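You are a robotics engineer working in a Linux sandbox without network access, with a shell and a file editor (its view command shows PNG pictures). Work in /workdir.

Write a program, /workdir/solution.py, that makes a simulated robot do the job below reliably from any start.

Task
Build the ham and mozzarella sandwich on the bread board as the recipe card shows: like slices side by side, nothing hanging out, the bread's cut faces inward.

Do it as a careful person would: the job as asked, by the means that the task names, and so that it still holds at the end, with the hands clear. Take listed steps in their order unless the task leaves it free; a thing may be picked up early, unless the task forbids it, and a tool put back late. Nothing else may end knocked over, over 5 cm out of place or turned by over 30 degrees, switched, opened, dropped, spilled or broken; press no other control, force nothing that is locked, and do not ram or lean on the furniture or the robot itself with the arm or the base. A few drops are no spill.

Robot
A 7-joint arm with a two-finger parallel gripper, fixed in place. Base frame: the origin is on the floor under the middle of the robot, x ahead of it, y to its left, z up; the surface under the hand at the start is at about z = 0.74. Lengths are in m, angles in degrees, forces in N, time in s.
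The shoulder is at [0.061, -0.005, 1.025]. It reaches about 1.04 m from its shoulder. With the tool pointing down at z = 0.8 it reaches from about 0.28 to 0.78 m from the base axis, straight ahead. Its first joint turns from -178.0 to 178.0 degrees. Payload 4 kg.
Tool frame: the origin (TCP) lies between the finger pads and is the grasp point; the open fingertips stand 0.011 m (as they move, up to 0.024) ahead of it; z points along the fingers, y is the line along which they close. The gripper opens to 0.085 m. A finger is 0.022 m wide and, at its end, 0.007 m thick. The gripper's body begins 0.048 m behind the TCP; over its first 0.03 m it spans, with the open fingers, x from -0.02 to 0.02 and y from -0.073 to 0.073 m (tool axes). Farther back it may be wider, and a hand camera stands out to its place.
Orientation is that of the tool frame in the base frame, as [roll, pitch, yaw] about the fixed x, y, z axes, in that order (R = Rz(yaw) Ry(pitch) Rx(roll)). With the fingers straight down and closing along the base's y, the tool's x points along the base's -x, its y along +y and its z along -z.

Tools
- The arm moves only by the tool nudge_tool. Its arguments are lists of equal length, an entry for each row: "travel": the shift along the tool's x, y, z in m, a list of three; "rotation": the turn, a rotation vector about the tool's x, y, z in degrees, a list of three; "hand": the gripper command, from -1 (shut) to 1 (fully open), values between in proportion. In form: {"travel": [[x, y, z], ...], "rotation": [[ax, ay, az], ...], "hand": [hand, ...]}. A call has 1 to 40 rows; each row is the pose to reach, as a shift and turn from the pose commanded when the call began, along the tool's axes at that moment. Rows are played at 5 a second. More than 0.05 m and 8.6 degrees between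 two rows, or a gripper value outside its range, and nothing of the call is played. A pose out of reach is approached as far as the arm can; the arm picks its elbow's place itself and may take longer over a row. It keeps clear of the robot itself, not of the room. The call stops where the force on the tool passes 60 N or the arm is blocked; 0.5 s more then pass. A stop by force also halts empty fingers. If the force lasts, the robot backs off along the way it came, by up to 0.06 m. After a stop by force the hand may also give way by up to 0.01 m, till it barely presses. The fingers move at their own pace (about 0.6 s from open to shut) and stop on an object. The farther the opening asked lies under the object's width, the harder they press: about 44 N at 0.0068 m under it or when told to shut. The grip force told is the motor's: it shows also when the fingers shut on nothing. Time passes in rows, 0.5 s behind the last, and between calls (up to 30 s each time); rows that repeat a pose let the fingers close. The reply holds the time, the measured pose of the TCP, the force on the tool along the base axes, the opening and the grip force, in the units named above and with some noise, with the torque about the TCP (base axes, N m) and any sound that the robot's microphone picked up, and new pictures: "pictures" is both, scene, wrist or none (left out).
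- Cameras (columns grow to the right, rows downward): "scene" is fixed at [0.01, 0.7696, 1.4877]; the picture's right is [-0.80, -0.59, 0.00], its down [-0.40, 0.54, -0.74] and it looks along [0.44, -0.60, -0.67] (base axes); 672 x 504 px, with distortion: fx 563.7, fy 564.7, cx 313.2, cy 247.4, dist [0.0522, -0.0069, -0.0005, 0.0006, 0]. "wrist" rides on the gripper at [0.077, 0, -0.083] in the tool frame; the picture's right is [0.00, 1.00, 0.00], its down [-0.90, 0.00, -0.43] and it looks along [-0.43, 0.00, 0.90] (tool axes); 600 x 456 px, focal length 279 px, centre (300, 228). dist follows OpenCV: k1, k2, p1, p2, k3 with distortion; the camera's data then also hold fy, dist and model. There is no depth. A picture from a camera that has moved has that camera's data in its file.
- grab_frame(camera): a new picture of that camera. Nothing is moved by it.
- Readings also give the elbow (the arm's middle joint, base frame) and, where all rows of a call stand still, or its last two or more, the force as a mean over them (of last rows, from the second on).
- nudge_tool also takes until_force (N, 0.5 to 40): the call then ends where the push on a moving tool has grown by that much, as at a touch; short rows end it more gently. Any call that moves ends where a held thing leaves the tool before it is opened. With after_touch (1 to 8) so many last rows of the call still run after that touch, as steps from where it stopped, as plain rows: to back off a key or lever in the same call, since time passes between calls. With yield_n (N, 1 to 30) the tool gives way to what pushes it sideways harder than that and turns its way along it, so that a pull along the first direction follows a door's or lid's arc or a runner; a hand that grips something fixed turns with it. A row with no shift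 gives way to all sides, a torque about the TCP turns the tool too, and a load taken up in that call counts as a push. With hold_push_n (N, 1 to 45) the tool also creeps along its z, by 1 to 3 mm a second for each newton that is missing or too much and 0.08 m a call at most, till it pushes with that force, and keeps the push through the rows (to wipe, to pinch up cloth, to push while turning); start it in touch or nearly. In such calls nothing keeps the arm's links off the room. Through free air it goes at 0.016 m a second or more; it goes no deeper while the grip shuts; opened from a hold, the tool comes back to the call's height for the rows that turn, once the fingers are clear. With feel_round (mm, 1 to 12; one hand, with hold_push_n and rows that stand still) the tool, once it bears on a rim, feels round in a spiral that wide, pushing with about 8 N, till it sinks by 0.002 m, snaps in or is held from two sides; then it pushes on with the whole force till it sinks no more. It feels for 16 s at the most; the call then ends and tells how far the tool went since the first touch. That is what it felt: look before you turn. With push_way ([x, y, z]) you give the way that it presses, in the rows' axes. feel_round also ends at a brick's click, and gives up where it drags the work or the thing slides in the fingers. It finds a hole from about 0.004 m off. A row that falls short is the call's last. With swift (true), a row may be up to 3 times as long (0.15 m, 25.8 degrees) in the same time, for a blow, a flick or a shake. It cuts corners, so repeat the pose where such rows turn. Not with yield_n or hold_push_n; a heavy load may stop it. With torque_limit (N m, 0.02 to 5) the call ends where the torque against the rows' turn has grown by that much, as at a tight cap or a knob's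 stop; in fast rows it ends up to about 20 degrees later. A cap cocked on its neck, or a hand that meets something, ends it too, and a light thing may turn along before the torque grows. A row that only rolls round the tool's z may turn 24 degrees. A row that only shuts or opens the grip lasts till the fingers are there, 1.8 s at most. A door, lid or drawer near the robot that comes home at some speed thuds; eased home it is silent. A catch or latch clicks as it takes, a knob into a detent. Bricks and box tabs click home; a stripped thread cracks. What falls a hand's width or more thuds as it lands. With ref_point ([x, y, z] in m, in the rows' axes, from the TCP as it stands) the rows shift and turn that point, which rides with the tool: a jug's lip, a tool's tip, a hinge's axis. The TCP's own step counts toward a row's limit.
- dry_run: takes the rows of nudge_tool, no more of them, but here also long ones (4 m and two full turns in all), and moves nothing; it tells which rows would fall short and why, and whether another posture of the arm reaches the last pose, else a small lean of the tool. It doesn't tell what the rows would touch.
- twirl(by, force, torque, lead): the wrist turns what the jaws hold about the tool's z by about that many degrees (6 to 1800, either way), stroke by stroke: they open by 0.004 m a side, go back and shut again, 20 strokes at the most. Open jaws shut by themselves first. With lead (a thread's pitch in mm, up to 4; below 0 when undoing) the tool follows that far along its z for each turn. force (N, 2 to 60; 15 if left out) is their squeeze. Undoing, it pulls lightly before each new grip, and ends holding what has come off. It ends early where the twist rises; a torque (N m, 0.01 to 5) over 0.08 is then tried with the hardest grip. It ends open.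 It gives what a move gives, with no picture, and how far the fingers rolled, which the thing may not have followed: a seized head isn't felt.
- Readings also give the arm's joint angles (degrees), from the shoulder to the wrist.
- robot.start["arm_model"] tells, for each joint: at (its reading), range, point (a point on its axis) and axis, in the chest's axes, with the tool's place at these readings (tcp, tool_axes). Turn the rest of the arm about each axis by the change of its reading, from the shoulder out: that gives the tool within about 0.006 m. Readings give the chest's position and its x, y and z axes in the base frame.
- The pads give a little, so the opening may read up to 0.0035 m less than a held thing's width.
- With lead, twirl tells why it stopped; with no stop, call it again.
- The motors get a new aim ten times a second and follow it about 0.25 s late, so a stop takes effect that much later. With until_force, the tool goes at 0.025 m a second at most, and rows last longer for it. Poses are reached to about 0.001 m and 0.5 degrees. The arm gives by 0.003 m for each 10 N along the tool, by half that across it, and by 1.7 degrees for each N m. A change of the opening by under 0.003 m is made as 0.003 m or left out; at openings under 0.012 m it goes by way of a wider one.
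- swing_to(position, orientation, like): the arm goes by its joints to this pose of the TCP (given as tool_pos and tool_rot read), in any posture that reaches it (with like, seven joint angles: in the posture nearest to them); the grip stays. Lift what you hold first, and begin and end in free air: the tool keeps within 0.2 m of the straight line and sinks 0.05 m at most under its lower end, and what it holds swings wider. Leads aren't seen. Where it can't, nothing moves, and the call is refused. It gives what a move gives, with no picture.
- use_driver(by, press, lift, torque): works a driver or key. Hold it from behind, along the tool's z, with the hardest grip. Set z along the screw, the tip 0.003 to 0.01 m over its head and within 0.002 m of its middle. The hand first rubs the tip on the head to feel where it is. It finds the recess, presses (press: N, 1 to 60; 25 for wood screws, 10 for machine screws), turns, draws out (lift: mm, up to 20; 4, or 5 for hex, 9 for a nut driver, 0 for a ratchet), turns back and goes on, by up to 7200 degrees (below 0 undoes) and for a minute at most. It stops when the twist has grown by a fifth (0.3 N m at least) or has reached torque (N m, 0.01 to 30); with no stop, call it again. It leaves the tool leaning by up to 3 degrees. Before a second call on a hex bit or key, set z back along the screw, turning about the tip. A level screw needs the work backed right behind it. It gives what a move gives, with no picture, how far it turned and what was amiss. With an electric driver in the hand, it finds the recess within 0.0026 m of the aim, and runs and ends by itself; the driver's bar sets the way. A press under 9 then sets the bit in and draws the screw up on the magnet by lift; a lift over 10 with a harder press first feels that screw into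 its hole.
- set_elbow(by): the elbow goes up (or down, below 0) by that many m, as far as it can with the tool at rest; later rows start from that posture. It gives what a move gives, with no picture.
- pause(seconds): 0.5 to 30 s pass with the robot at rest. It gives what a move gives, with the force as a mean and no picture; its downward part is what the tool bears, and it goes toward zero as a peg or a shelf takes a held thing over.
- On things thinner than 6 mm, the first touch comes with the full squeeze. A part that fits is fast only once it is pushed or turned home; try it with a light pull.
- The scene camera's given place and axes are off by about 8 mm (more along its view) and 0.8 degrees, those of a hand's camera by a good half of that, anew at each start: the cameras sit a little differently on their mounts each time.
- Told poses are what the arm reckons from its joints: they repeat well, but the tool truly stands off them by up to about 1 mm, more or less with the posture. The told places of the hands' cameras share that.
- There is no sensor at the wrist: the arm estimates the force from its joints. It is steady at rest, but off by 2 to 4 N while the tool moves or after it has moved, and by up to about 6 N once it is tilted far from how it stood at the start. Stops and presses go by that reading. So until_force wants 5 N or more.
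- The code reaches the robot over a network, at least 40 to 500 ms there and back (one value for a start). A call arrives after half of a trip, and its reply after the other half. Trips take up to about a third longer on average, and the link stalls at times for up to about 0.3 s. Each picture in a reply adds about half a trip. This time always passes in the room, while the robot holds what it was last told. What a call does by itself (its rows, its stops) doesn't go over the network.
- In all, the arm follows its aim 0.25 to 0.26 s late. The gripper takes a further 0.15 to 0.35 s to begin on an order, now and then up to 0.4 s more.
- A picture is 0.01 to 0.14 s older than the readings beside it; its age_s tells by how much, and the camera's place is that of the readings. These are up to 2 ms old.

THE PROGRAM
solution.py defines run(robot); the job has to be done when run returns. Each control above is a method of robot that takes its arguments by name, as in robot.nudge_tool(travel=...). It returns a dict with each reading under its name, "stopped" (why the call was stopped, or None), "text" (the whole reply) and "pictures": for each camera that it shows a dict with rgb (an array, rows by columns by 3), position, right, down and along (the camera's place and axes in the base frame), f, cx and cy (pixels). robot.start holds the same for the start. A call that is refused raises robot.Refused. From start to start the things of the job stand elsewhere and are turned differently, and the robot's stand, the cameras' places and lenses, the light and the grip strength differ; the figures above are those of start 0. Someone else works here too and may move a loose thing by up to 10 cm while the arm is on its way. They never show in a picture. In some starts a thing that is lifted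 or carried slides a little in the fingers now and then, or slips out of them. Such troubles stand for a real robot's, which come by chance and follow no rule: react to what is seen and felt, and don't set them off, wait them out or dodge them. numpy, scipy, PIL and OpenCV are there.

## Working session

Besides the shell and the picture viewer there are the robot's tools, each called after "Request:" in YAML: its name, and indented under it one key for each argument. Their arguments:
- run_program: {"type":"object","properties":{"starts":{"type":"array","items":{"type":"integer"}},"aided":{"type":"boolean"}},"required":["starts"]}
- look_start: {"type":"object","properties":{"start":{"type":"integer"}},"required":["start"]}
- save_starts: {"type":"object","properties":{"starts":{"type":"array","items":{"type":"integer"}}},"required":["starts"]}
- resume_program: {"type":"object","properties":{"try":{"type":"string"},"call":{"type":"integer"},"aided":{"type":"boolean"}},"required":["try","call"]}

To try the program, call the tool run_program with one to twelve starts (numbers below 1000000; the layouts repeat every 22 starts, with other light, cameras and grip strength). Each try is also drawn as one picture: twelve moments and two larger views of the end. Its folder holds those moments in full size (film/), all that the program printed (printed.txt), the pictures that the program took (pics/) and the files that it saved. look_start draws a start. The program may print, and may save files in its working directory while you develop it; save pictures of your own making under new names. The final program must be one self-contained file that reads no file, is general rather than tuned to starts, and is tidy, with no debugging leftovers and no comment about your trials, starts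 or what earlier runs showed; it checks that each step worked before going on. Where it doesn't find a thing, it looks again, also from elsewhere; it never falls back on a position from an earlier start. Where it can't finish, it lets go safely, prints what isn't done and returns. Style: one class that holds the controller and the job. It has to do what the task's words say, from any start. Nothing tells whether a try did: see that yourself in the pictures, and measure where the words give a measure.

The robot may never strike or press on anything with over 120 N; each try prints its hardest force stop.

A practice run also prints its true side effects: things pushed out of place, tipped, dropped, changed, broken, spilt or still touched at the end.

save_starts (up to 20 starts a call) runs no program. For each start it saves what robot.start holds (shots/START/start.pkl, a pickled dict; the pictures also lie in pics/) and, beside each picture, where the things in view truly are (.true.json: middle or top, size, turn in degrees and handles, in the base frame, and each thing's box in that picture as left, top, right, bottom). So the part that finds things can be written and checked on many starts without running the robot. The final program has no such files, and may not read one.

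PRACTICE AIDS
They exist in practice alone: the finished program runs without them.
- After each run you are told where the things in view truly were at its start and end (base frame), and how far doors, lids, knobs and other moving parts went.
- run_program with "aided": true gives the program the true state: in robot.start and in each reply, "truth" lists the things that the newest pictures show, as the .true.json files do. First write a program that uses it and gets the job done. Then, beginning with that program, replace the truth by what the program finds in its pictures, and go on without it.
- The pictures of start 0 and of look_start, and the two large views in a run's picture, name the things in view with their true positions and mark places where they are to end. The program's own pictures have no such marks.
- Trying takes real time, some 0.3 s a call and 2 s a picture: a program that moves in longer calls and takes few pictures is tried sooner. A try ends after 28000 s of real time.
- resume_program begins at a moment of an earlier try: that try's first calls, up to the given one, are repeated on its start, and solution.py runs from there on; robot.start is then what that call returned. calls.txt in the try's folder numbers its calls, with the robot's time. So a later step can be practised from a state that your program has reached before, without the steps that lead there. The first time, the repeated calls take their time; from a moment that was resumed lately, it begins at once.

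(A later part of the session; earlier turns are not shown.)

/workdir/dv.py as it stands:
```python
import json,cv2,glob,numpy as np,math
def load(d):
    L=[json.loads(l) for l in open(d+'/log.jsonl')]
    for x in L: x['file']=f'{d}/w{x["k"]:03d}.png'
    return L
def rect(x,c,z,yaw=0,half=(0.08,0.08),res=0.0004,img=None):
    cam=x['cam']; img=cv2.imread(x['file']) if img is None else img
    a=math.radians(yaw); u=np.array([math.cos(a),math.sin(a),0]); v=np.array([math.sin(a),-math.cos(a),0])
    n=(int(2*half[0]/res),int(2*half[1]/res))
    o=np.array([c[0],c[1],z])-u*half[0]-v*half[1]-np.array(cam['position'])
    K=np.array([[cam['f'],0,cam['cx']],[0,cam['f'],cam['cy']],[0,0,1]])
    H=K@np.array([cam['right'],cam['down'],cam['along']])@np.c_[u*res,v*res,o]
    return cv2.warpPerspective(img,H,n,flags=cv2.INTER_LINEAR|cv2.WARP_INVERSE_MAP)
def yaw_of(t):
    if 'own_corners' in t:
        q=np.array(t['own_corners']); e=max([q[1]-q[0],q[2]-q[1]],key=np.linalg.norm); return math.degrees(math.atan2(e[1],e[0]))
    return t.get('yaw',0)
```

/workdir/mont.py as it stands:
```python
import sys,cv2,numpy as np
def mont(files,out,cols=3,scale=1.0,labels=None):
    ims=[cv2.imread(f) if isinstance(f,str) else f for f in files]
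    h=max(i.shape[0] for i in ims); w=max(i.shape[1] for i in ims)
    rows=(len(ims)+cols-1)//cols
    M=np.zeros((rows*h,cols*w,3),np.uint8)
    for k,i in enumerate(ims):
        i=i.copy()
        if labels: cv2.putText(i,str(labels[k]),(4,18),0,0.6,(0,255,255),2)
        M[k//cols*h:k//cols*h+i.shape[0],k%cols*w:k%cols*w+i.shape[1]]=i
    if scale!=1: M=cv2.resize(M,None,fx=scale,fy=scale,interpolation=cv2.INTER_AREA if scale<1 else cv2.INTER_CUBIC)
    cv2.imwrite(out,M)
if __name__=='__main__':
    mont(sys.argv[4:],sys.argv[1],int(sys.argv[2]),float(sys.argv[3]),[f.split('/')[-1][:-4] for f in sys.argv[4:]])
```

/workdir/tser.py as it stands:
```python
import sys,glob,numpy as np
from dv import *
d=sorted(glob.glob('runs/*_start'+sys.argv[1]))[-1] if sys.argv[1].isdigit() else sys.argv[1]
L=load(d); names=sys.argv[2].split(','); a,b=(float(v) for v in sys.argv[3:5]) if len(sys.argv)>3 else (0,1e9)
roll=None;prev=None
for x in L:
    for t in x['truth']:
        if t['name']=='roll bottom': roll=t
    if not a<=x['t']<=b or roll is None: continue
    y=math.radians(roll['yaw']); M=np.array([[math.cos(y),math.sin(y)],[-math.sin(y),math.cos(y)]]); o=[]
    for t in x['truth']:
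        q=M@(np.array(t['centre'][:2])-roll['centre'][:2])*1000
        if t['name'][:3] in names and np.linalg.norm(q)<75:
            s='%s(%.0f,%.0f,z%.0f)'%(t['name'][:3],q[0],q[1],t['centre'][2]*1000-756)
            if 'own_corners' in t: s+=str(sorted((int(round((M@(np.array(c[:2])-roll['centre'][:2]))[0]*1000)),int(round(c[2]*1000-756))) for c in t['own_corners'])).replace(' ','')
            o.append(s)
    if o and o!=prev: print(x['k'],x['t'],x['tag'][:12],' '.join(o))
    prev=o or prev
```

Request:
run_program:
  starts: [7,11,16,1,5,14]
  aided: true

```text
start 7: the program ran to its end; ended at 677 s after 379 calls; force stops 0; side effects: none; picture: runs/030_start7/film.png
truly, at the start (base frame, m): roll bottom middle [0.491, 0.578, 0.753], turned -101.0 degrees; courgette slice middle [0.658, 0.545, 0.747], turned -101.0 degrees; tomato slice middle [0.469, -0.076, 0.748], turned -30.0 degrees; tomato slice middle [0.487, -0.182, 0.748], turned 20.0 degrees; mozzarella slice middle [0.54, -0.063, 0.749]; mozzarella slice middle [0.559, -0.17, 0.749]; ham slice middle [0.617, -0.05, 0.745], its own corners [[0.584, -0.024, 0.745], [0.595, -0.086, 0.745], [0.65, -0.078, 0.745], [0.639, -0.014, 0.745]], 100% lying open; ham slice middle [0.635, -0.157, 0.745], its own corners [[0.602, -0.129, 0.745], [0.614, -0.193, 0.745], [0.667, -0.184, 0.745], [0.657, -0.12, 0.745]], 100% lying open; rocket leaf middle [0.686, -0.039, 0.745], its own corners [[0.669, -0.017, 0.745], [0.677, -0.065, 0.745], [0.703, -0.061, 0.745], [0.695, -0.012, 0.745]], 100% lying open; rocket leaf middle [0.704, -0.145, 0.745], its own corners [[0.687, -0.123, 0.746], [0.696, -0.171, 0.746], [0.721, -0.167, 0.746], [0.713, -0.118, 0.746]], 100% lying open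; roll top middle [0.575, 0.561, 0.756], turned -101.0 degrees; bread board middle [0.583, 0.237, 0.748], turned -95.0 degrees; blue platter middle [0.59, -0.11, 0.745], turned -80.0 degrees
truly, at the end (base frame, m): roll bottom middle [0.584, 0.237, 0.765], turned -94.0 degrees; ham slice middle [0.59, 0.267, 0.797], its own corners [[0.615, 0.235, 0.795], [0.618, 0.296, 0.795], [0.565, 0.3, 0.793], [0.56, 0.239, 0.793]], 100% lying open; ham slice middle [0.581, 0.204, 0.798], its own corners [[0.556, 0.238, 0.795], [0.552, 0.175, 0.793], [0.606, 0.17, 0.795], [0.611, 0.233, 0.797]], 100% lying open; roll top middle [0.585, 0.235, 0.815], turned -95.0 degrees; bread board middle [0.583, 0.237, 0.748], turned -95.0 degrees; blue platter middle [0.59, -0.11, 0.745], turned -80.0 degrees
The sandwich is built.

start 11: the program ran to its end; ended at 775 s after 435 calls; force stops 0; side effects: none; picture: runs/030_start11/film.png
truly, at the start (base frame, m): roll bottom middle [0.513, 0.557, 0.753], turned -83.0 degrees; courgette slice middle [0.682, 0.577, 0.747], turned -83.0 degrees; tomato slice middle [0.577, -0.005, 0.748], turned -63.0 degrees; tomato slice middle [0.534, -0.105, 0.748], turned -13.0 degrees; mozzarella slice middle [0.643, -0.033, 0.749]; mozzarella slice middle [0.601, -0.133, 0.749]; ham slice middle [0.715, -0.064, 0.745], its own corners [[0.702, -0.024, 0.745], [0.677, -0.083, 0.745], [0.727, -0.105, 0.745], [0.753, -0.045, 0.745]], 100% lying open; ham slice middle [0.672, -0.164, 0.745], its own corners [[0.659, -0.122, 0.745], [0.635, -0.182, 0.745], [0.685, -0.203, 0.745], [0.711, -0.145, 0.745]], 100% lying open; rocket leaf middle [0.779, -0.092, 0.745], its own corners [[0.777, -0.064, 0.745], [0.758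, -0.109, 0.745], [0.781, -0.12, 0.745], [0.801, -0.074, 0.745]], 100% lying open; rocket leaf middle [0.737, -0.191, 0.745], its own corners [[0.734, -0.163, 0.746], [0.715, -0.208, 0.746], [0.739, -0.218, 0.746], [0.758, -0.173, 0.746]], 100% lying open; roll top middle [0.598, 0.567, 0.756], turned -83.0 degrees; bread board middle [0.651, 0.255, 0.748], turned -84.0 degrees
truly, at the end (base frame, m): roll bottom middle [0.651, 0.256, 0.765], turned -84.0 degrees; courgette slice middle [0.65, 0.256, 0.778], turned -84.0 degrees; tomato slice middle [0.652, 0.228, 0.785], turned 48.0 degrees; tomato slice middle [0.648, 0.285, 0.785], turned 95.0 degrees; ham slice middle [0.653, 0.224, 0.798], its own corners [[0.624, 0.255, 0.797], [0.627, 0.192, 0.794], [0.682, 0.194, 0.795], [0.678, 0.258, 0.797]], 100% lying open; ham slice middle [0.646, 0.287, 0.797], its own corners [[0.617, 0.316, 0.794], [0.622, 0.255, 0.795], [0.675, 0.259, 0.792], [0.671, 0.319, 0.793]], 98% lying open; roll top middle [0.65, 0.256, 0.815], turned -85.0 degrees; bread board middle [0.651, 0.255, 0.748], turned -84.0 degrees; blue platter middle [0.659, -0.099, 0.745], turned -113.0 degrees
The sandwich is built.

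start 16: the program ran to its end; ended at 573 s after 382 calls; force stops 0; side effects: none; picture: runs/030_start16/film.png
truly, at the start (base frame, m): roll bottom middle [0.534, 0.455, 0.753], turned -102.0 degrees; courgette slice middle [0.7, 0.419, 0.747], turned -102.0 degrees; tomato slice middle [0.571, -0.112, 0.748], turned -38.0 degrees; tomato slice middle [0.575, -0.22, 0.748], turned 12.0 degrees; mozzarella slice middle [0.643, -0.109, 0.749]; mozzarella slice middle [0.648, -0.217, 0.749]; ham slice middle [0.721, -0.106, 0.745], its own corners [[0.692, -0.075, 0.745], [0.695, -0.139, 0.745], [0.75, -0.137, 0.745], [0.747, -0.072, 0.745]], 100% lying open; ham slice middle [0.725, -0.214, 0.745], its own corners [[0.696, -0.182, 0.745], [0.699, -0.247, 0.745], [0.754, -0.244, 0.745], [0.752, -0.18, 0.745]], 100% lying open; rocket leaf middle [0.791, -0.103, 0.745], its own corners [[0.777, -0.079, 0.745], [0.779, -0.128, 0.745], [0.805, -0.127, 0.745], [0.803, -0.077, 0.745]], 100% lying open; rocket leaf middle [0.795, -0.211, 0.745], its own corners [[0.781, -0.186, 0.746], [0.783, -0.235, 0.746], [0.809, -0.234, 0.746], [0.807, -0.185, 0.746]], 100% lying open; roll top middle [0.617, 0.437, 0.756], turned -102.0 degrees; bread board middle [0.666, 0.143, 0.748], turned 170.0 degrees; blue platter middle [0.637, 0.433, 0.745], turned -102.0 degrees
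truly, at the end (base frame, m): roll bottom middle [0.667, 0.143, 0.765], turned 170.0 degrees; courgette slice middle [0.666, 0.142, 0.778], turned 170.0 degrees; ham slice middle [0.699, 0.137, 0.798], its own corners [[0.735, 0.158, 0.795], [0.675, 0.169, 0.794], [0.663, 0.117, 0.794], [0.724, 0.103, 0.795]], 100% lying open; ham slice middle [0.635, 0.148, 0.798], its own corners [[0.599, 0.128, 0.793], [0.66, 0.115, 0.795], [0.671, 0.168, 0.797], [0.611, 0.18, 0.792]], 98% lying open; roll top middle [0.666, 0.142, 0.814], turned 169.0 degrees; bread board middle [0.666, 0.143, 0.748], turned 170.0 degrees; blue platter middle [0.686, -0.161, 0.745], turned -88.0 degrees; blue platter middle [0.637, 0.433, 0.745], turned -102.0 degrees
The sandwich is built.

start 1: the program ran to its end; ended at 685 s after 400 calls; force stops 0; side effects: none; picture: runs/030_start1/film.png
truly, at the start (base frame, m): roll bottom middle [0.453, 0.498, 0.753], turned -69.0 degrees; courgette slice middle [0.611, 0.558, 0.747], turned -69.0 degrees; tomato slice middle [0.449, -0.052, 0.748], turned -52.0 degrees; tomato slice middle [0.426, -0.158, 0.748], turned -2.0 degrees; mozzarella slice middle [0.519, -0.067, 0.749]; mozzarella slice middle [0.497, -0.173, 0.749]; ham slice middle [0.595, -0.083, 0.745], its own corners [[0.575, -0.046, 0.745], [0.562, -0.109, 0.745], [0.616, -0.12, 0.745], [0.63, -0.057, 0.745]], 100% lying open; ham slice middle [0.573, -0.189, 0.745], its own corners [[0.552, -0.151, 0.745], [0.54, -0.214, 0.745], [0.593, -0.225, 0.745], [0.607, -0.163, 0.745]], 100% lying open; rocket leaf middle [0.664, -0.098, 0.745], its own corners [[0.656, -0.071, 0.745], [0.646, -0.119, 0.745], [0.672, -0.124, 0.745], [0.682, -0.076,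 0.745]], 100% lying open; rocket leaf middle [0.642, -0.203, 0.745], its own corners [[0.634, -0.176, 0.746], [0.624, -0.224, 0.746], [0.649, -0.229, 0.746], [0.66, -0.182, 0.746]], 100% lying open; roll top middle [0.532, 0.528, 0.756], turned -69.0 degrees; bread board middle [0.575, 0.195, 0.748], turned -95.0 degrees
truly, at the end (base frame, m): roll bottom middle [0.575, 0.194, 0.765], turned -95.0 degrees; courgette slice middle [0.575, 0.196, 0.778], turned -95.0 degrees; ham slice middle [0.572, 0.161, 0.799], its own corners [[0.549, 0.196, 0.803], [0.542, 0.133, 0.794], [0.596, 0.127, 0.795], [0.602, 0.189, 0.798]], 100% lying open; roll top middle [0.532, 0.528, 0.756], turned -69.0 degrees; bread board middle [0.575, 0.195, 0.748], turned -95.0 degrees; blue platter middle [0.548, -0.128, 0.745], turned -102.0 degrees
Stopped: no rocket leaf is to be found. Not laid: rocket leaf, roll top.

start 5: the program ran to its end; ended at 615 s after 428 calls; force stops 0; side effects: none; picture: runs/030_start5/film.png
truly, at the start (base frame, m): roll bottom middle [0.493, 0.551, 0.753], turned -84.0 degrees; courgette slice middle [0.662, 0.569, 0.747], turned -84.0 degrees; tomato slice middle [0.452, -0.063, 0.748], turned -34.0 degrees; tomato slice middle [0.464, -0.17, 0.748], turned 16.0 degrees; mozzarella slice middle [0.524, -0.055, 0.749]; mozzarella slice middle [0.536, -0.162, 0.749]; ham slice middle [0.601, -0.046, 0.745], its own corners [[0.57, -0.018, 0.745], [0.577, -0.081, 0.745], [0.632, -0.076, 0.745], [0.626, -0.011, 0.745]], 100% lying open; ham slice middle [0.613, -0.154, 0.745], its own corners [[0.581, -0.124, 0.745], [0.589, -0.188, 0.745], [0.644, -0.182, 0.745], [0.637, -0.118, 0.745]], 100% lying open; rocket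 leaf middle [0.671, -0.039, 0.745], its own corners [[0.655, -0.016, 0.745], [0.661, -0.064, 0.745], [0.686, -0.062, 0.745], [0.681, -0.013, 0.745]], 100% lying open; rocket leaf middle [0.683, -0.146, 0.745], its own corners [[0.667, -0.123, 0.746], [0.672, -0.171, 0.746], [0.698, -0.169, 0.746], [0.693, -0.12, 0.746]], 100% lying open; roll top middle [0.578, 0.56, 0.756], turned -84.0 degrees; bread board middle [0.549, 0.232, 0.748], turned -95.0 degrees; blue platter middle [0.57, -0.104, 0.745], turned -84.0 degrees
truly, at the end (base frame, m): roll bottom middle [0.551, 0.233, 0.765], turned -95.0 degrees; courgette slice middle [0.551, 0.234, 0.778], turned -95.0 degrees; ham slice middle [0.557, 0.265, 0.798], its own corners [[0.581, 0.23, 0.797], [0.586, 0.292, 0.794], [0.534, 0.298, 0.792], [0.526, 0.236, 0.797]], 100% lying open; ham slice middle [0.547, 0.195, 0.798], its own corners [[0.523, 0.23, 0.797], [0.518, 0.168, 0.791], [0.571, 0.162, 0.793], [0.578, 0.224, 0.797]], 100% lying open; roll top middle [0.552, 0.233, 0.815], turned -95.0 degrees; bread board middle [0.549, 0.232, 0.748], turned -95.0 degrees; blue platter middle [0.57, -0.104, 0.745], turned -84.0 degrees
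The sandwich is built.

start 14: the program ran to its end; ended at 632 s after 381 calls; force stops 0; side effects: none; picture: runs/030_start14/film.png
truly, at the start (base frame, m): roll bottom middle [0.504, 0.583, 0.753], turned -91.0 degrees; courgette slice middle [0.674, 0.582, 0.747], turned -91.0 degrees; tomato slice middle [0.544, -0.039, 0.748], turned -48.0 degrees; tomato slice middle [0.529, -0.146, 0.748], turned 2.0 degrees; mozzarella slice middle [0.615, -0.049, 0.749]; mozzarella slice middle [0.601, -0.156, 0.749]; ham slice middle [0.692, -0.06, 0.745], its own corners [[0.67, -0.024, 0.745], [0.661, -0.087, 0.745], [0.716, -0.096, 0.745], [0.725, -0.031, 0.745]], 100% lying open; ham slice middle [0.678, -0.167, 0.745], its own corners [[0.654, -0.13, 0.745], [0.646, -0.194, 0.745], [0.7, -0.202, 0.745], [0.71, -0.138, 0.745]], 100% lying open; rocket leaf middle [0.762, -0.069, 0.745], its own corners [[0.752, -0.043, 0.745], [0.746, -0.092, 0.745], [0.771, -0.096, 0.745], [0.778, -0.046, 0.745]], 100% lying open; rocket leaf middle [0.747, -0.176, 0.745], its own corners [[0.737, -0.15, 0.746], [0.731, -0.198, 0.746], [0.756, -0.202, 0.746], [0.763, -0.153, 0.746]], 100% lying open; roll top middle [0.589, 0.582, 0.756], turned -91.0 degrees; bread board middle [0.672, 0.263, 0.748], turned -62.0 degrees
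truly, at the end (base frame, m): roll bottom middle [0.671, 0.265, 0.765], turned 117.0 degrees; courgette slice middle [0.673, 0.265, 0.778], turned 117.0 degrees; tomato slice middle [0.657, 0.293, 0.785], turned -108.0 degrees; tomato slice middle [0.684, 0.241, 0.785], turned -43.0 degrees; ham slice middle [0.656, 0.297, 0.798], its own corners [[0.619, 0.313, 0.793], [0.645, 0.258, 0.797], [0.695, 0.281, 0.798], [0.666, 0.337, 0.792]], 100% lying open; ham slice middle [0.688, 0.234, 0.798], its own corners [[0.649, 0.25, 0.797], [0.678, 0.194, 0.792], [0.726, 0.218, 0.794], [0.698, 0.274, 0.794]], 100% lying open; roll top middle [0.672, 0.267, 0.815], turned 117.0 degrees; bread board middle [0.672, 0.263, 0.748], turned -62.0 degrees; blue platter middle [0.648, -0.108, 0.745], turned -98.0 degrees
The sandwich is built.
```

```bash
cd /workdir && cat lg.sh; W=170 ./lg.sh 1 | tail -90
```

```text
#!/bin/sh
# lg.sh START [from_t] [to_t] [pattern to drop]
d=$(ls -d /workdir/runs/*_start$1 | tail -1)
awk -v a=${2:-0} -v b=${3:-99999} '$1>=a && $1<=b' $d/dev.txt | grep -v "${V:-    > }" | grep -v "${4:-  pic\|touch\|stands True\|choose_grip <\|set_down}" | sed 's/, pic)//; s/ slice//g; s/stopped in row//; s/; the commanded pose is//; s/lies_open/op/g; s/the held thing //; s/\([^0-9]\)0\.\([0-9]\)/\1.\2/g; s/  */ /g' | cut -c1-${W:-170}
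 82.4 locate (<roll bottom [.4526 .4975] yaw 111 base .7433 fit 1.00 | true-[ .3 -.6] yaw 0 z .753 tilt 0> w .0852 g .1 F -.2
 88.5 lower_around (<G [.452 .4975] h 111 t 0 s 0>, .7433) w .0724 g .1 F -.6
 94.8 squeeze 1.7333 w .0544 g 2.3 F .7
 94.8 close_on True w .0544 g 2.3 F .7
 96.5 in_hand 0 w .054 g 2.2 z .7838 true-[-.6 -.9] yaw 0 z .786 tilt 0
 104.2 in_hand 0 w .054 g 1.7 z .7838 true-[-0. .1] yaw -0 z .785 tilt 0
 119.1 locate (<roll bottom [.5749 .1926] yaw 85 base .7553 fit 1.00 | true-[ 1.4 -0. ] yaw 0 z .765 tilt 0> w .0848 g .1 F -.9
 119.1 ACCEPT <roll bottom [.5749 .1926] yaw 85 base .7553 fit 1.00 | true-[ 1.4 -0. ] yaw 0 z .765 tilt 0> SEAT true-[-.1 .1] yaw -0 z .765 tilt 0
 123.1 locate (<courgette [.6115 .5581] yaw 111 base .7433 fit 1.00 | true-[.1 .5] yaw 0 z .747 tilt 0> w .0848 g .1 F -.2
 123.1 choose_grip None w .0848 g .1 F -.2
 123.1 drag > (<courgette [.6115 .5581] yaw 111 base .7433 fit 1.00 | true-[.1 .5] yaw 0 z .747 tilt 0>)
 143.3 locate (<courgette [.6237 .5412] yaw 102 base .7433 fit 1.00 | true-[ .8 -.4] yaw -0 z .747 tilt 0> w .0852 g .1 F -1.1
 155.0 lower_around (<G [.6232 .5414] h 102 t 26 s 0>, .7428) w .0624 g .2 F 2.9
 166.4 squeeze .9000 w .0476 g .9 F -.4
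 166.4 close_on True w .0476 g .9 F -.4
 168.1 in_hand -.0053 w .0476 g 1.2 z .7773 true-[-1.4 -.1] yaw -0 z .780 tilt 0
 176.3 in_hand -.0050 w .0476 g 1.0 z .7923 true-[-.7 .6] yaw 0 z .795 tilt 1
 191.1 locate (<courgette [.5748 .1958] yaw 85 base .7733 fit 1.00 | true-[ .2 -.1] yaw -0 z .778 tilt 0> w .0852 g .0 F -1.3
 191.1 ACCEPT <courgette [.5748 .1958] yaw 85 base .7733 fit 1.00 | true-[ .2 -.1] yaw -0 z .778 tilt 0> SEAT true-[3.4 .2] yaw 0 z .778 tilt 0
 194.6 locate (<tomato [ .4489 -.0531] yaw 0 base .7433 fit 1.00 | true-[.1 1.1] yaw 0 z .748 tilt 0> w .0852 g .0 F -1.5
 203.2 lower_around (<G [ .4487 -.053 ] h -8 t 0 s 0>, .7434) w .0664 g .0 F -.3
 209.2 squeeze 1.3000 w .046 g 1.5 F -1.3
 209.2 close_on True w .046 g 1.5 F -1.3
 210.9 in_hand 0 w .046 g .9 z .7773 true-[-.1 .4] yaw 0 z .781 tilt 1
 218.6 in_hand 0 w .046 g .8 z .7993 true-[-.1 -.2] yaw 0 z .803 tilt 1
 234.9 locate (<tomato [.5783 .2205] yaw 0 base .7803 fit 1.00 | true-[-.3 .5] yaw 0 z .785 tilt 0> w .0848 g .1 F -1.2
 234.9 ACCEPT <tomato [.5783 .2205] yaw 0 base .7803 fit 1.00 | true-[-.3 .5] yaw 0 z .785 tilt 0> SEAT true-[-.4 -.6] yaw 0 z .785 tilt 0
 238.9 locate (<tomato [ .4265 -.1593] yaw -0 base .7433 fit 1.00 | true-[-.5 1.3] yaw 0 z .748 tilt 0> w .0848 g .1 F .0
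 248.8 lower_around (<G [ .4266 -.1583] h 22 t 0 s 0>, .7433) w .066 g .4 F .2
 255.9 squeeze 1.5333 w .0456 g 1.5 F -.4
 255.9 close_on True w .0456 g 1.5 F -.4
 257.6 in_hand 0 w .0456 g 1.4 z .7773 true-[-.5 -.5] yaw 0 z .780 tilt 0
 264.6 STOP move<carry<advance 6: left the tool [.4923, .1698, .8208] [-.1, -1.2, -1.4] .0448 .0
 269.0 squeeze .0333 w .0448 g .0 F -1.5
 269.0 in_hand None w .0448 g .0 z .7993 true-[1.3 .4] yaw 0 z .760 tilt 0
 269.0 give_back > ()
 271.8 squeeze .1000 w .0448 g .1 F -1.5
 276.9 locate (<tomato [.4917 .1704] yaw 0 base .7553 fit 1.00 | true-[.3 .6] yaw 0 z .760 tilt 0> w .0848 g .1 F -1.6
 287.7 lower_around (<G [.492 .1695] h -53 t 0 s 0>, .7548) w .066 g .4 F 1.9
 295.3 squeeze 1.6667 w .046 g 1.3 F -1.0
 295.3 close_on True w .046 g 1.3 F -1.0
 296.9 in_hand 0 w .0456 g 1.3 z .7993 true-[-.5 -.2] yaw 0 z .802 tilt 0
 302.5 in_hand 0 w .0456 g 1.9 z .7993 true-[-1.1 .1] yaw 0 z .803 tilt 0
 318.3 locate (<tomato [.5734 .162 ] yaw 0 base .7803 fit 1.00 | true-[-.4 1. ] yaw 0 z .785 tilt 0> w .0852 g .0 F -1.7
 318.3 ACCEPT <tomato [.5734 .162 ] yaw 0 base .7803 fit 1.00 | true-[-.4 1. ] yaw 0 z .785 tilt 0> SEAT true-[-.7 -.8] yaw 0 z .785 tilt 0
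 321.4 locate (<mozzarella [ .5202 -.0681] yaw -0 base .7433 fit 1.00 | true-[-1.2 1.1] yaw 0 z .749 > w .0852 g .1 F -1.2
 330.1 lower_around (<G [ .5202 -.0682] h -8 t 0 s 0>, .7434) w .0664 g .9 F -.3
 336.2 squeeze 1.9333 w .0492 g 1.6 F -1.3
 336.2 close_on True w .0492 g 1.6 F -1.3
 337.9 in_hand 0 w .0488 g 1.5 z .7773 true-[-1.3 1. ] yaw 0 z .781 
 346.1 in_hand 0 w .0488 g 1.3 z .8073 true-[-2. 0.] yaw 0 z .810 
 360.7 locate (<mozzarella [.578 .2195] yaw -0 base .7883 fit 1.00 | true-[-1. .5] yaw 0 z .794 > w .0852 g .1 F -1.8
 360.7 ACCEPT <mozzarella [.578 .2195] yaw -0 base .7883 fit 1.00 | true-[-1. .5] yaw 0 z .794 > SEAT true-[-1.5 .3] yaw 0 z .794 
 365.1 locate (<mozzarella [ .4979 -.1742] yaw -0 base .7433 fit 1.00 | true-[-.9 1.2] yaw 0 z .749 > w .0852 g .0 F -2.8
 373.9 lower_around (<G [ .4978 -.174 ] h -37 t 0 s 0>, .7434) w .066 g .0 F -.2
 380.1 squeeze 2.1000 w .0488 g 1.6 F -.9
 380.1 close_on True w .0488 g 1.6 F -.9
 381.7 in_hand 0 w .0488 g 2.0 z .7773 true-[-1.7 -.4] yaw 0 z .780 
 390.4 in_hand 0 w .0488 g 1.9 z .8073 true-[-1.4 -1. ] yaw 0 z .811 
 405.0 locate (<mozzarella [.5734 .1621] yaw 0 base .7883 fit 1.00 | true-[-.4 .9] yaw 0 z .794 > w .0852 g .2 F -1.4
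 405.0 ACCEPT <mozzarella [.5734 .1621] yaw 0 base .7883 fit 1.00 | true-[-.4 .9] yaw 0 z .794 > SEAT true-[-.7 -.8] yaw 0 z .794 
 408.4 locate (<ham [ .5953 -.084 ] yaw 78 base .7433 fit 1.00 | true-[.9 .5] yaw 0 z .745 op 1.0> w .0852 g .0 F -1.9
 417.1 lower_around (<G [ .5906 -.1095] h -12 t 0 s 1>, .7451) w .0288 g .7 F 2.3
 420.6 close_on True w .0028 g 24.5 F 5.5
 422.9 in_hand 0 w .0028 g 25.0 z .8323 true-[-3.1 1.5] yaw -64 z .808 op .19
 433.4 in_hand 0 w .0032 g 24.1 z .8708 true-[-5.4 2.9] yaw -60 z .850 op .24
 454.9 locate (<ham [.5815 .2214] yaw 84 base .7968 fit .96 | true-[ .6 -.4] yaw 2 z .798 op 1.0> w .0848 g .0 F -.8
 454.9 ACCEPT <ham [.5815 .2214] yaw 84 base .7968 fit .96 | true-[ .6 -.4] yaw 2 z .798 op 1.0> SEAT true-[-1.1 -4.5] yaw 1 z .798 op 1.0
 459.1 locate (<ham [ .5732 -.1896] yaw 78 base .7433 fit 1.00 | true-[.5 .3] yaw 1 z .745 op 1.0> w .0848 g .0 F -.4
 468.4 lower_around (<G [ .5782 -.1643] h -12 t 0 s -1>, .7453) w .028 g .1 F .9
 471.7 close_on True w .0032 g 24.6 F 4.3
 473.9 in_hand 0 w .0032 g 24.3 z .8323 true-[-.2 -1.3] yaw 82 z .809 op .19
 480.7 in_hand 0 w .0028 g 25.1 z .8708 true-[ .4 -2.9] yaw 88 z .850 op .24
 498.4 locate (<ham [.5719 .1612] yaw 86 base .7968 fit .81 | true-[-.2 -.1] yaw -2 z .799 op 1.0> w .0852 g .0 F .3
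 498.4 ACCEPT <ham [.5719 .1612] yaw 86 base .7968 fit .81 | true-[-.2 -.1] yaw -2 z .799 op 1.0> SEAT true-[-.7 0. ] yaw -1 z .799 op 1.0
 501.9 locate (<rocket leaf [ .6639 -.0982] yaw 78 base .7433 fit 1.00 | true-[ .2 -.1] yaw 0 z .745 op 1.0> w .0852 g .1 F -1.0
 514.2 lower_around (<G [ .6636 -.0978] h 78 t 0 s 0>, .7434) w .0444 g .0 F -.6
 522.2 close_on True w .0156 g .1 F -1.7
 523.9 in_hand 0 w .0156 g .0 z .7763 true-[.2 .2] yaw -0 z .787 op .74
 530.7 in_hand 0 w .0156 g .1 z .8168 true-[.3 0. ] yaw 2 z .827 op .72
 545.8 locate (<rocket leaf [.5767 .2237] yaw 86 base .7988 fit .93 | true-[ 1.3 -.2] yaw -0 z .804 op 1.0> w .0852 g .0 F .3
 545.8 ACCEPT <rocket leaf [.5767 .2237] yaw 86 base .7988 fit .93 | true-[ 1.3 -.2] yaw -0 z .804 op 1.0> SEAT true-[.5 .8] yaw 0 z .804 op 1.0
 550.1 locate (<rocket leaf [ .6418 -.2041] yaw 78 base .7433 fit 1.00 | true-[1.1 .1] yaw 0 z .745 op 1.0> w .0852 g .0 F -.5
 560.8 lower_around (<G [ .6416 -.2044] h 258 t 0 s 0>, .7433) w .0444 g .0 F .3
 568.9 close_on True w .0136 g .7 F 3.9
 570.5 in_hand 0 w .0136 g .1 z .7763 true-[-1.5 -.3] yaw 2 z .785 op .72
 582.1 in_hand 0 w .0136 g .2 z .8168 true-[-3.5 -2.2] yaw 8 z .824 op .7
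 626.4 survey 90 {'rocket leaf': '()'}
 651.0 survey 0 {'rocket leaf': '()'}
 676.7 survey -90 {'rocket leaf': '()'}
```

View /workdir/runs/030_start1/film.png

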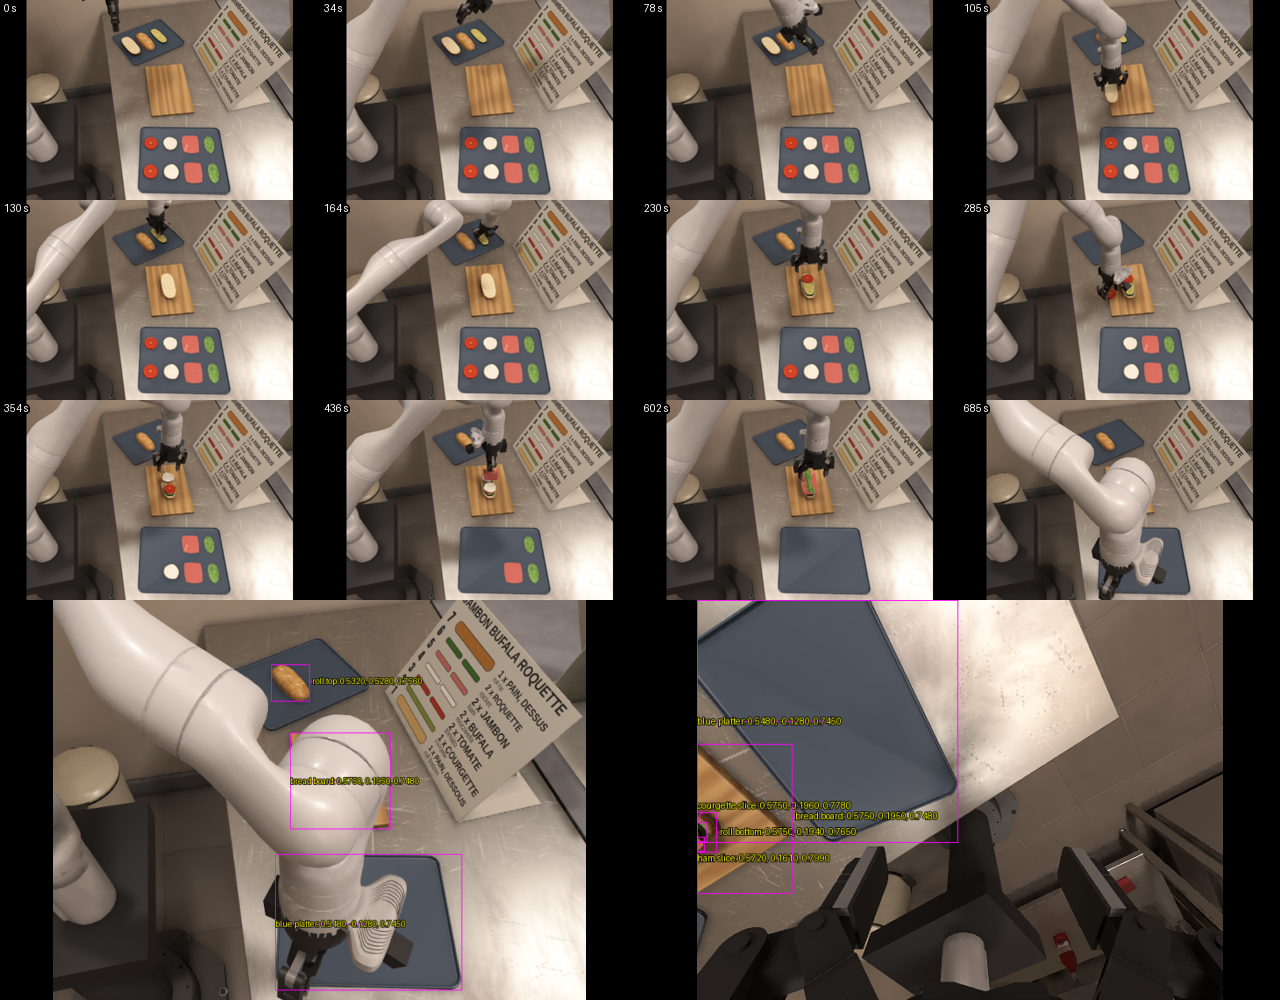

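```bash
cd /workdir && W=170 ./lg.sh 1 555 610 'touch' ; cat xs.py; python3 tser.py runs/030_start1 roc,ham 540 700 | tail -30
```

```text
 560.8 lower_around (<G [ .6416 -.2044] h 258 t 0 s 0>, .7433) w .0444 g .0 F .3
 568.9 close_on True w .0136 g .7 F 3.9
 570.5 pic 77 carry<advance<run rocket leaf
 570.5 in_hand 0 w .0136 g .1 z .7763 true-[-1.5 -.3] yaw 2 z .785 op .72
 582.1 pic 78 carry<advance<run rocket leaf
 582.1 in_hand 0 w .0136 g .2 z .8168 true-[-3.5 -2.2] yaw 8 z .824 op .7
 582.1 stands True w .0136 g .2 F .1
 582.1 set_down > (rocket leaf, <G [.572 .1607] h 85 t 0 s 0>, .7988)
 596.4 pic 79 view<carry<advance rocket leaf
 596.4 stands True w .0852 g .0 F -1.1
 598.3 pic 80 view<locate<advance rocket leaf
 602.0 pic 81 view<locate<advance rocket leaf
 605.9 pic 82 view<survey<locate rocket leaf
 608.7 pic 83 view<survey<locate rocket leaf
import sys,json,cv2,glob
from mont import mont
d=sorted(glob.glob('runs/*_start'+sys.argv[1]))[-1]
pre=tuple(sys.argv[2].split(',')); cols=int(sys.argv[3]); x0,y0,x1,y1=map(int,sys.argv[4:8]); sc=float(sys.argv[8]) if len(sys.argv)>8 else 1
L=[json.loads(l) for l in open(d+'/log.jsonl')]
S=[x for x in L if x['tag'].startswith(pre)]
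if len(sys.argv)>9: a,b=map(int,sys.argv[9].split(':')); S=S[a:b]
mont([cv2.resize(cv2.imread(f'{d}/w{x["k"]:03d}.png')[y0:y1,x0:x1],None,fx=sc,fy=sc,interpolation=cv2.INTER_CUBIC if sc>1 else cv2.INTER_AREA) for x in S],'my/a.png',cols,1,[f'{x["k"]} {x["tag"]}' for x in S])
73 544.0 view<carry<a ham(-29,5,z42)[(-60,39),(-59,37),(2,38),(2,41)] ham(33,-0,z43)[(0,47),(3,43),(63,38),(65,39)] roc(-31,-1,z48)[(-56,48),(-55,47),(-6,46),(-6,47)]
79 596.4 view<carry<a ham(-29,5,z42)[(-60,39),(-59,37),(2,38),(3,41)] ham(33,-0,z43)[(0,47),(3,42),(64,38),(65,39)] roc(-31,-1,z48)[(-56,47),(-55,47),(-6,46),(-6,47)] roc(37,0,z50)[(12,52),(15,52),(58,44),(63,45)]
```

```bash
cd /workdir && python3 - <<'E'
import cv2
from mont import mont
d='runs/030_start1'
mont([cv2.resize(cv2.imread(f'{d}/w{k:03d}.png')[60:360,130:470],None,fx=1.8,fy=1.8,interpolation=cv2.INTER_CUBIC) for k in (78,79,80,81)],'my/a.png',2,1,['78','79','80','81'])
E
cat t5.py | head -40
```

```text
from t4 import *
import sol,inspect,textwrap
src=textwrap.dedent(inspect.getsource(SandwichMaker.trace)).replace("    if fit < 0.55","    self.dbg=dict(fit=fit,seen=seen.mean(),scale=scale,colour=colour,xy=xy,yaw=yaw); self.pts=(np.c_[points+normals*offset[:,None],heights[rim]],strength,seen,miss)\n    if fit < 0.55")
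ns={}; exec(src,sol.__dict__,ns); SandwichMaker.trace=ns['trace']
def show(E,p,x):
    im=cv2.resize(cv2.imread(x['file']),None,fx=2,fy=2,interpolation=cv2.INTER_CUBIC)
    for q,s,se,m in zip(E.project(p,E.pts[0]),*E.pts[1:]):
        cv2.circle(im,tuple(np.int32(q*2+0.5)),2,(255,0,0) if not se else (0,255,0) if s>0.06 else (0,255,255) if s>0.03 else (0,0,255),-1)
    return im
def tr(E,x,nm,t=None):
    p=pic(E,x); t=t or [t for t in x['truth'] if t['name']==nm][0]; c=np.array(t['centre'][:2])
    b=t['centre'][2]-t['size'][2]/2 if 'size' in t else base_of(t)
    r=E.trace(p,Sighting(nm,c+0.002,yaw_of(t)+1,b,0),squeeze=0.92 if x['tag'][:4] in('grip','hove','lift') else 1); d=E.dbg
    print(x['k'],x['tag'],'OK' if r else 'NO',' '.join('%s %.2f'%(k,d[k]) for k in('fit','seen','scale','colour')),np.round(E.put(d['xy']-c,0,-yaw_of(t))*1000,1),'yaw %.1f'%E.nearest(d['yaw']-yaw_of(t),0))
    return show(E,p,x)
if __name__=='__main__':
  from mont import mont
  ims=[]
  for d,ks in [('runs/013_start11',(11,79)),('runs/013_start16',(14,84,85,82))]:
    L=load(d); E=maker(np.load(d+'/mount.npy')); pic(E,L[1])
    for k in ks: ims.append(tr(E,L[k],L[k]['tag'].partition(' ')[2])[:,300:900])
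  mont(ims,'my/a.png',3,0.75)
```

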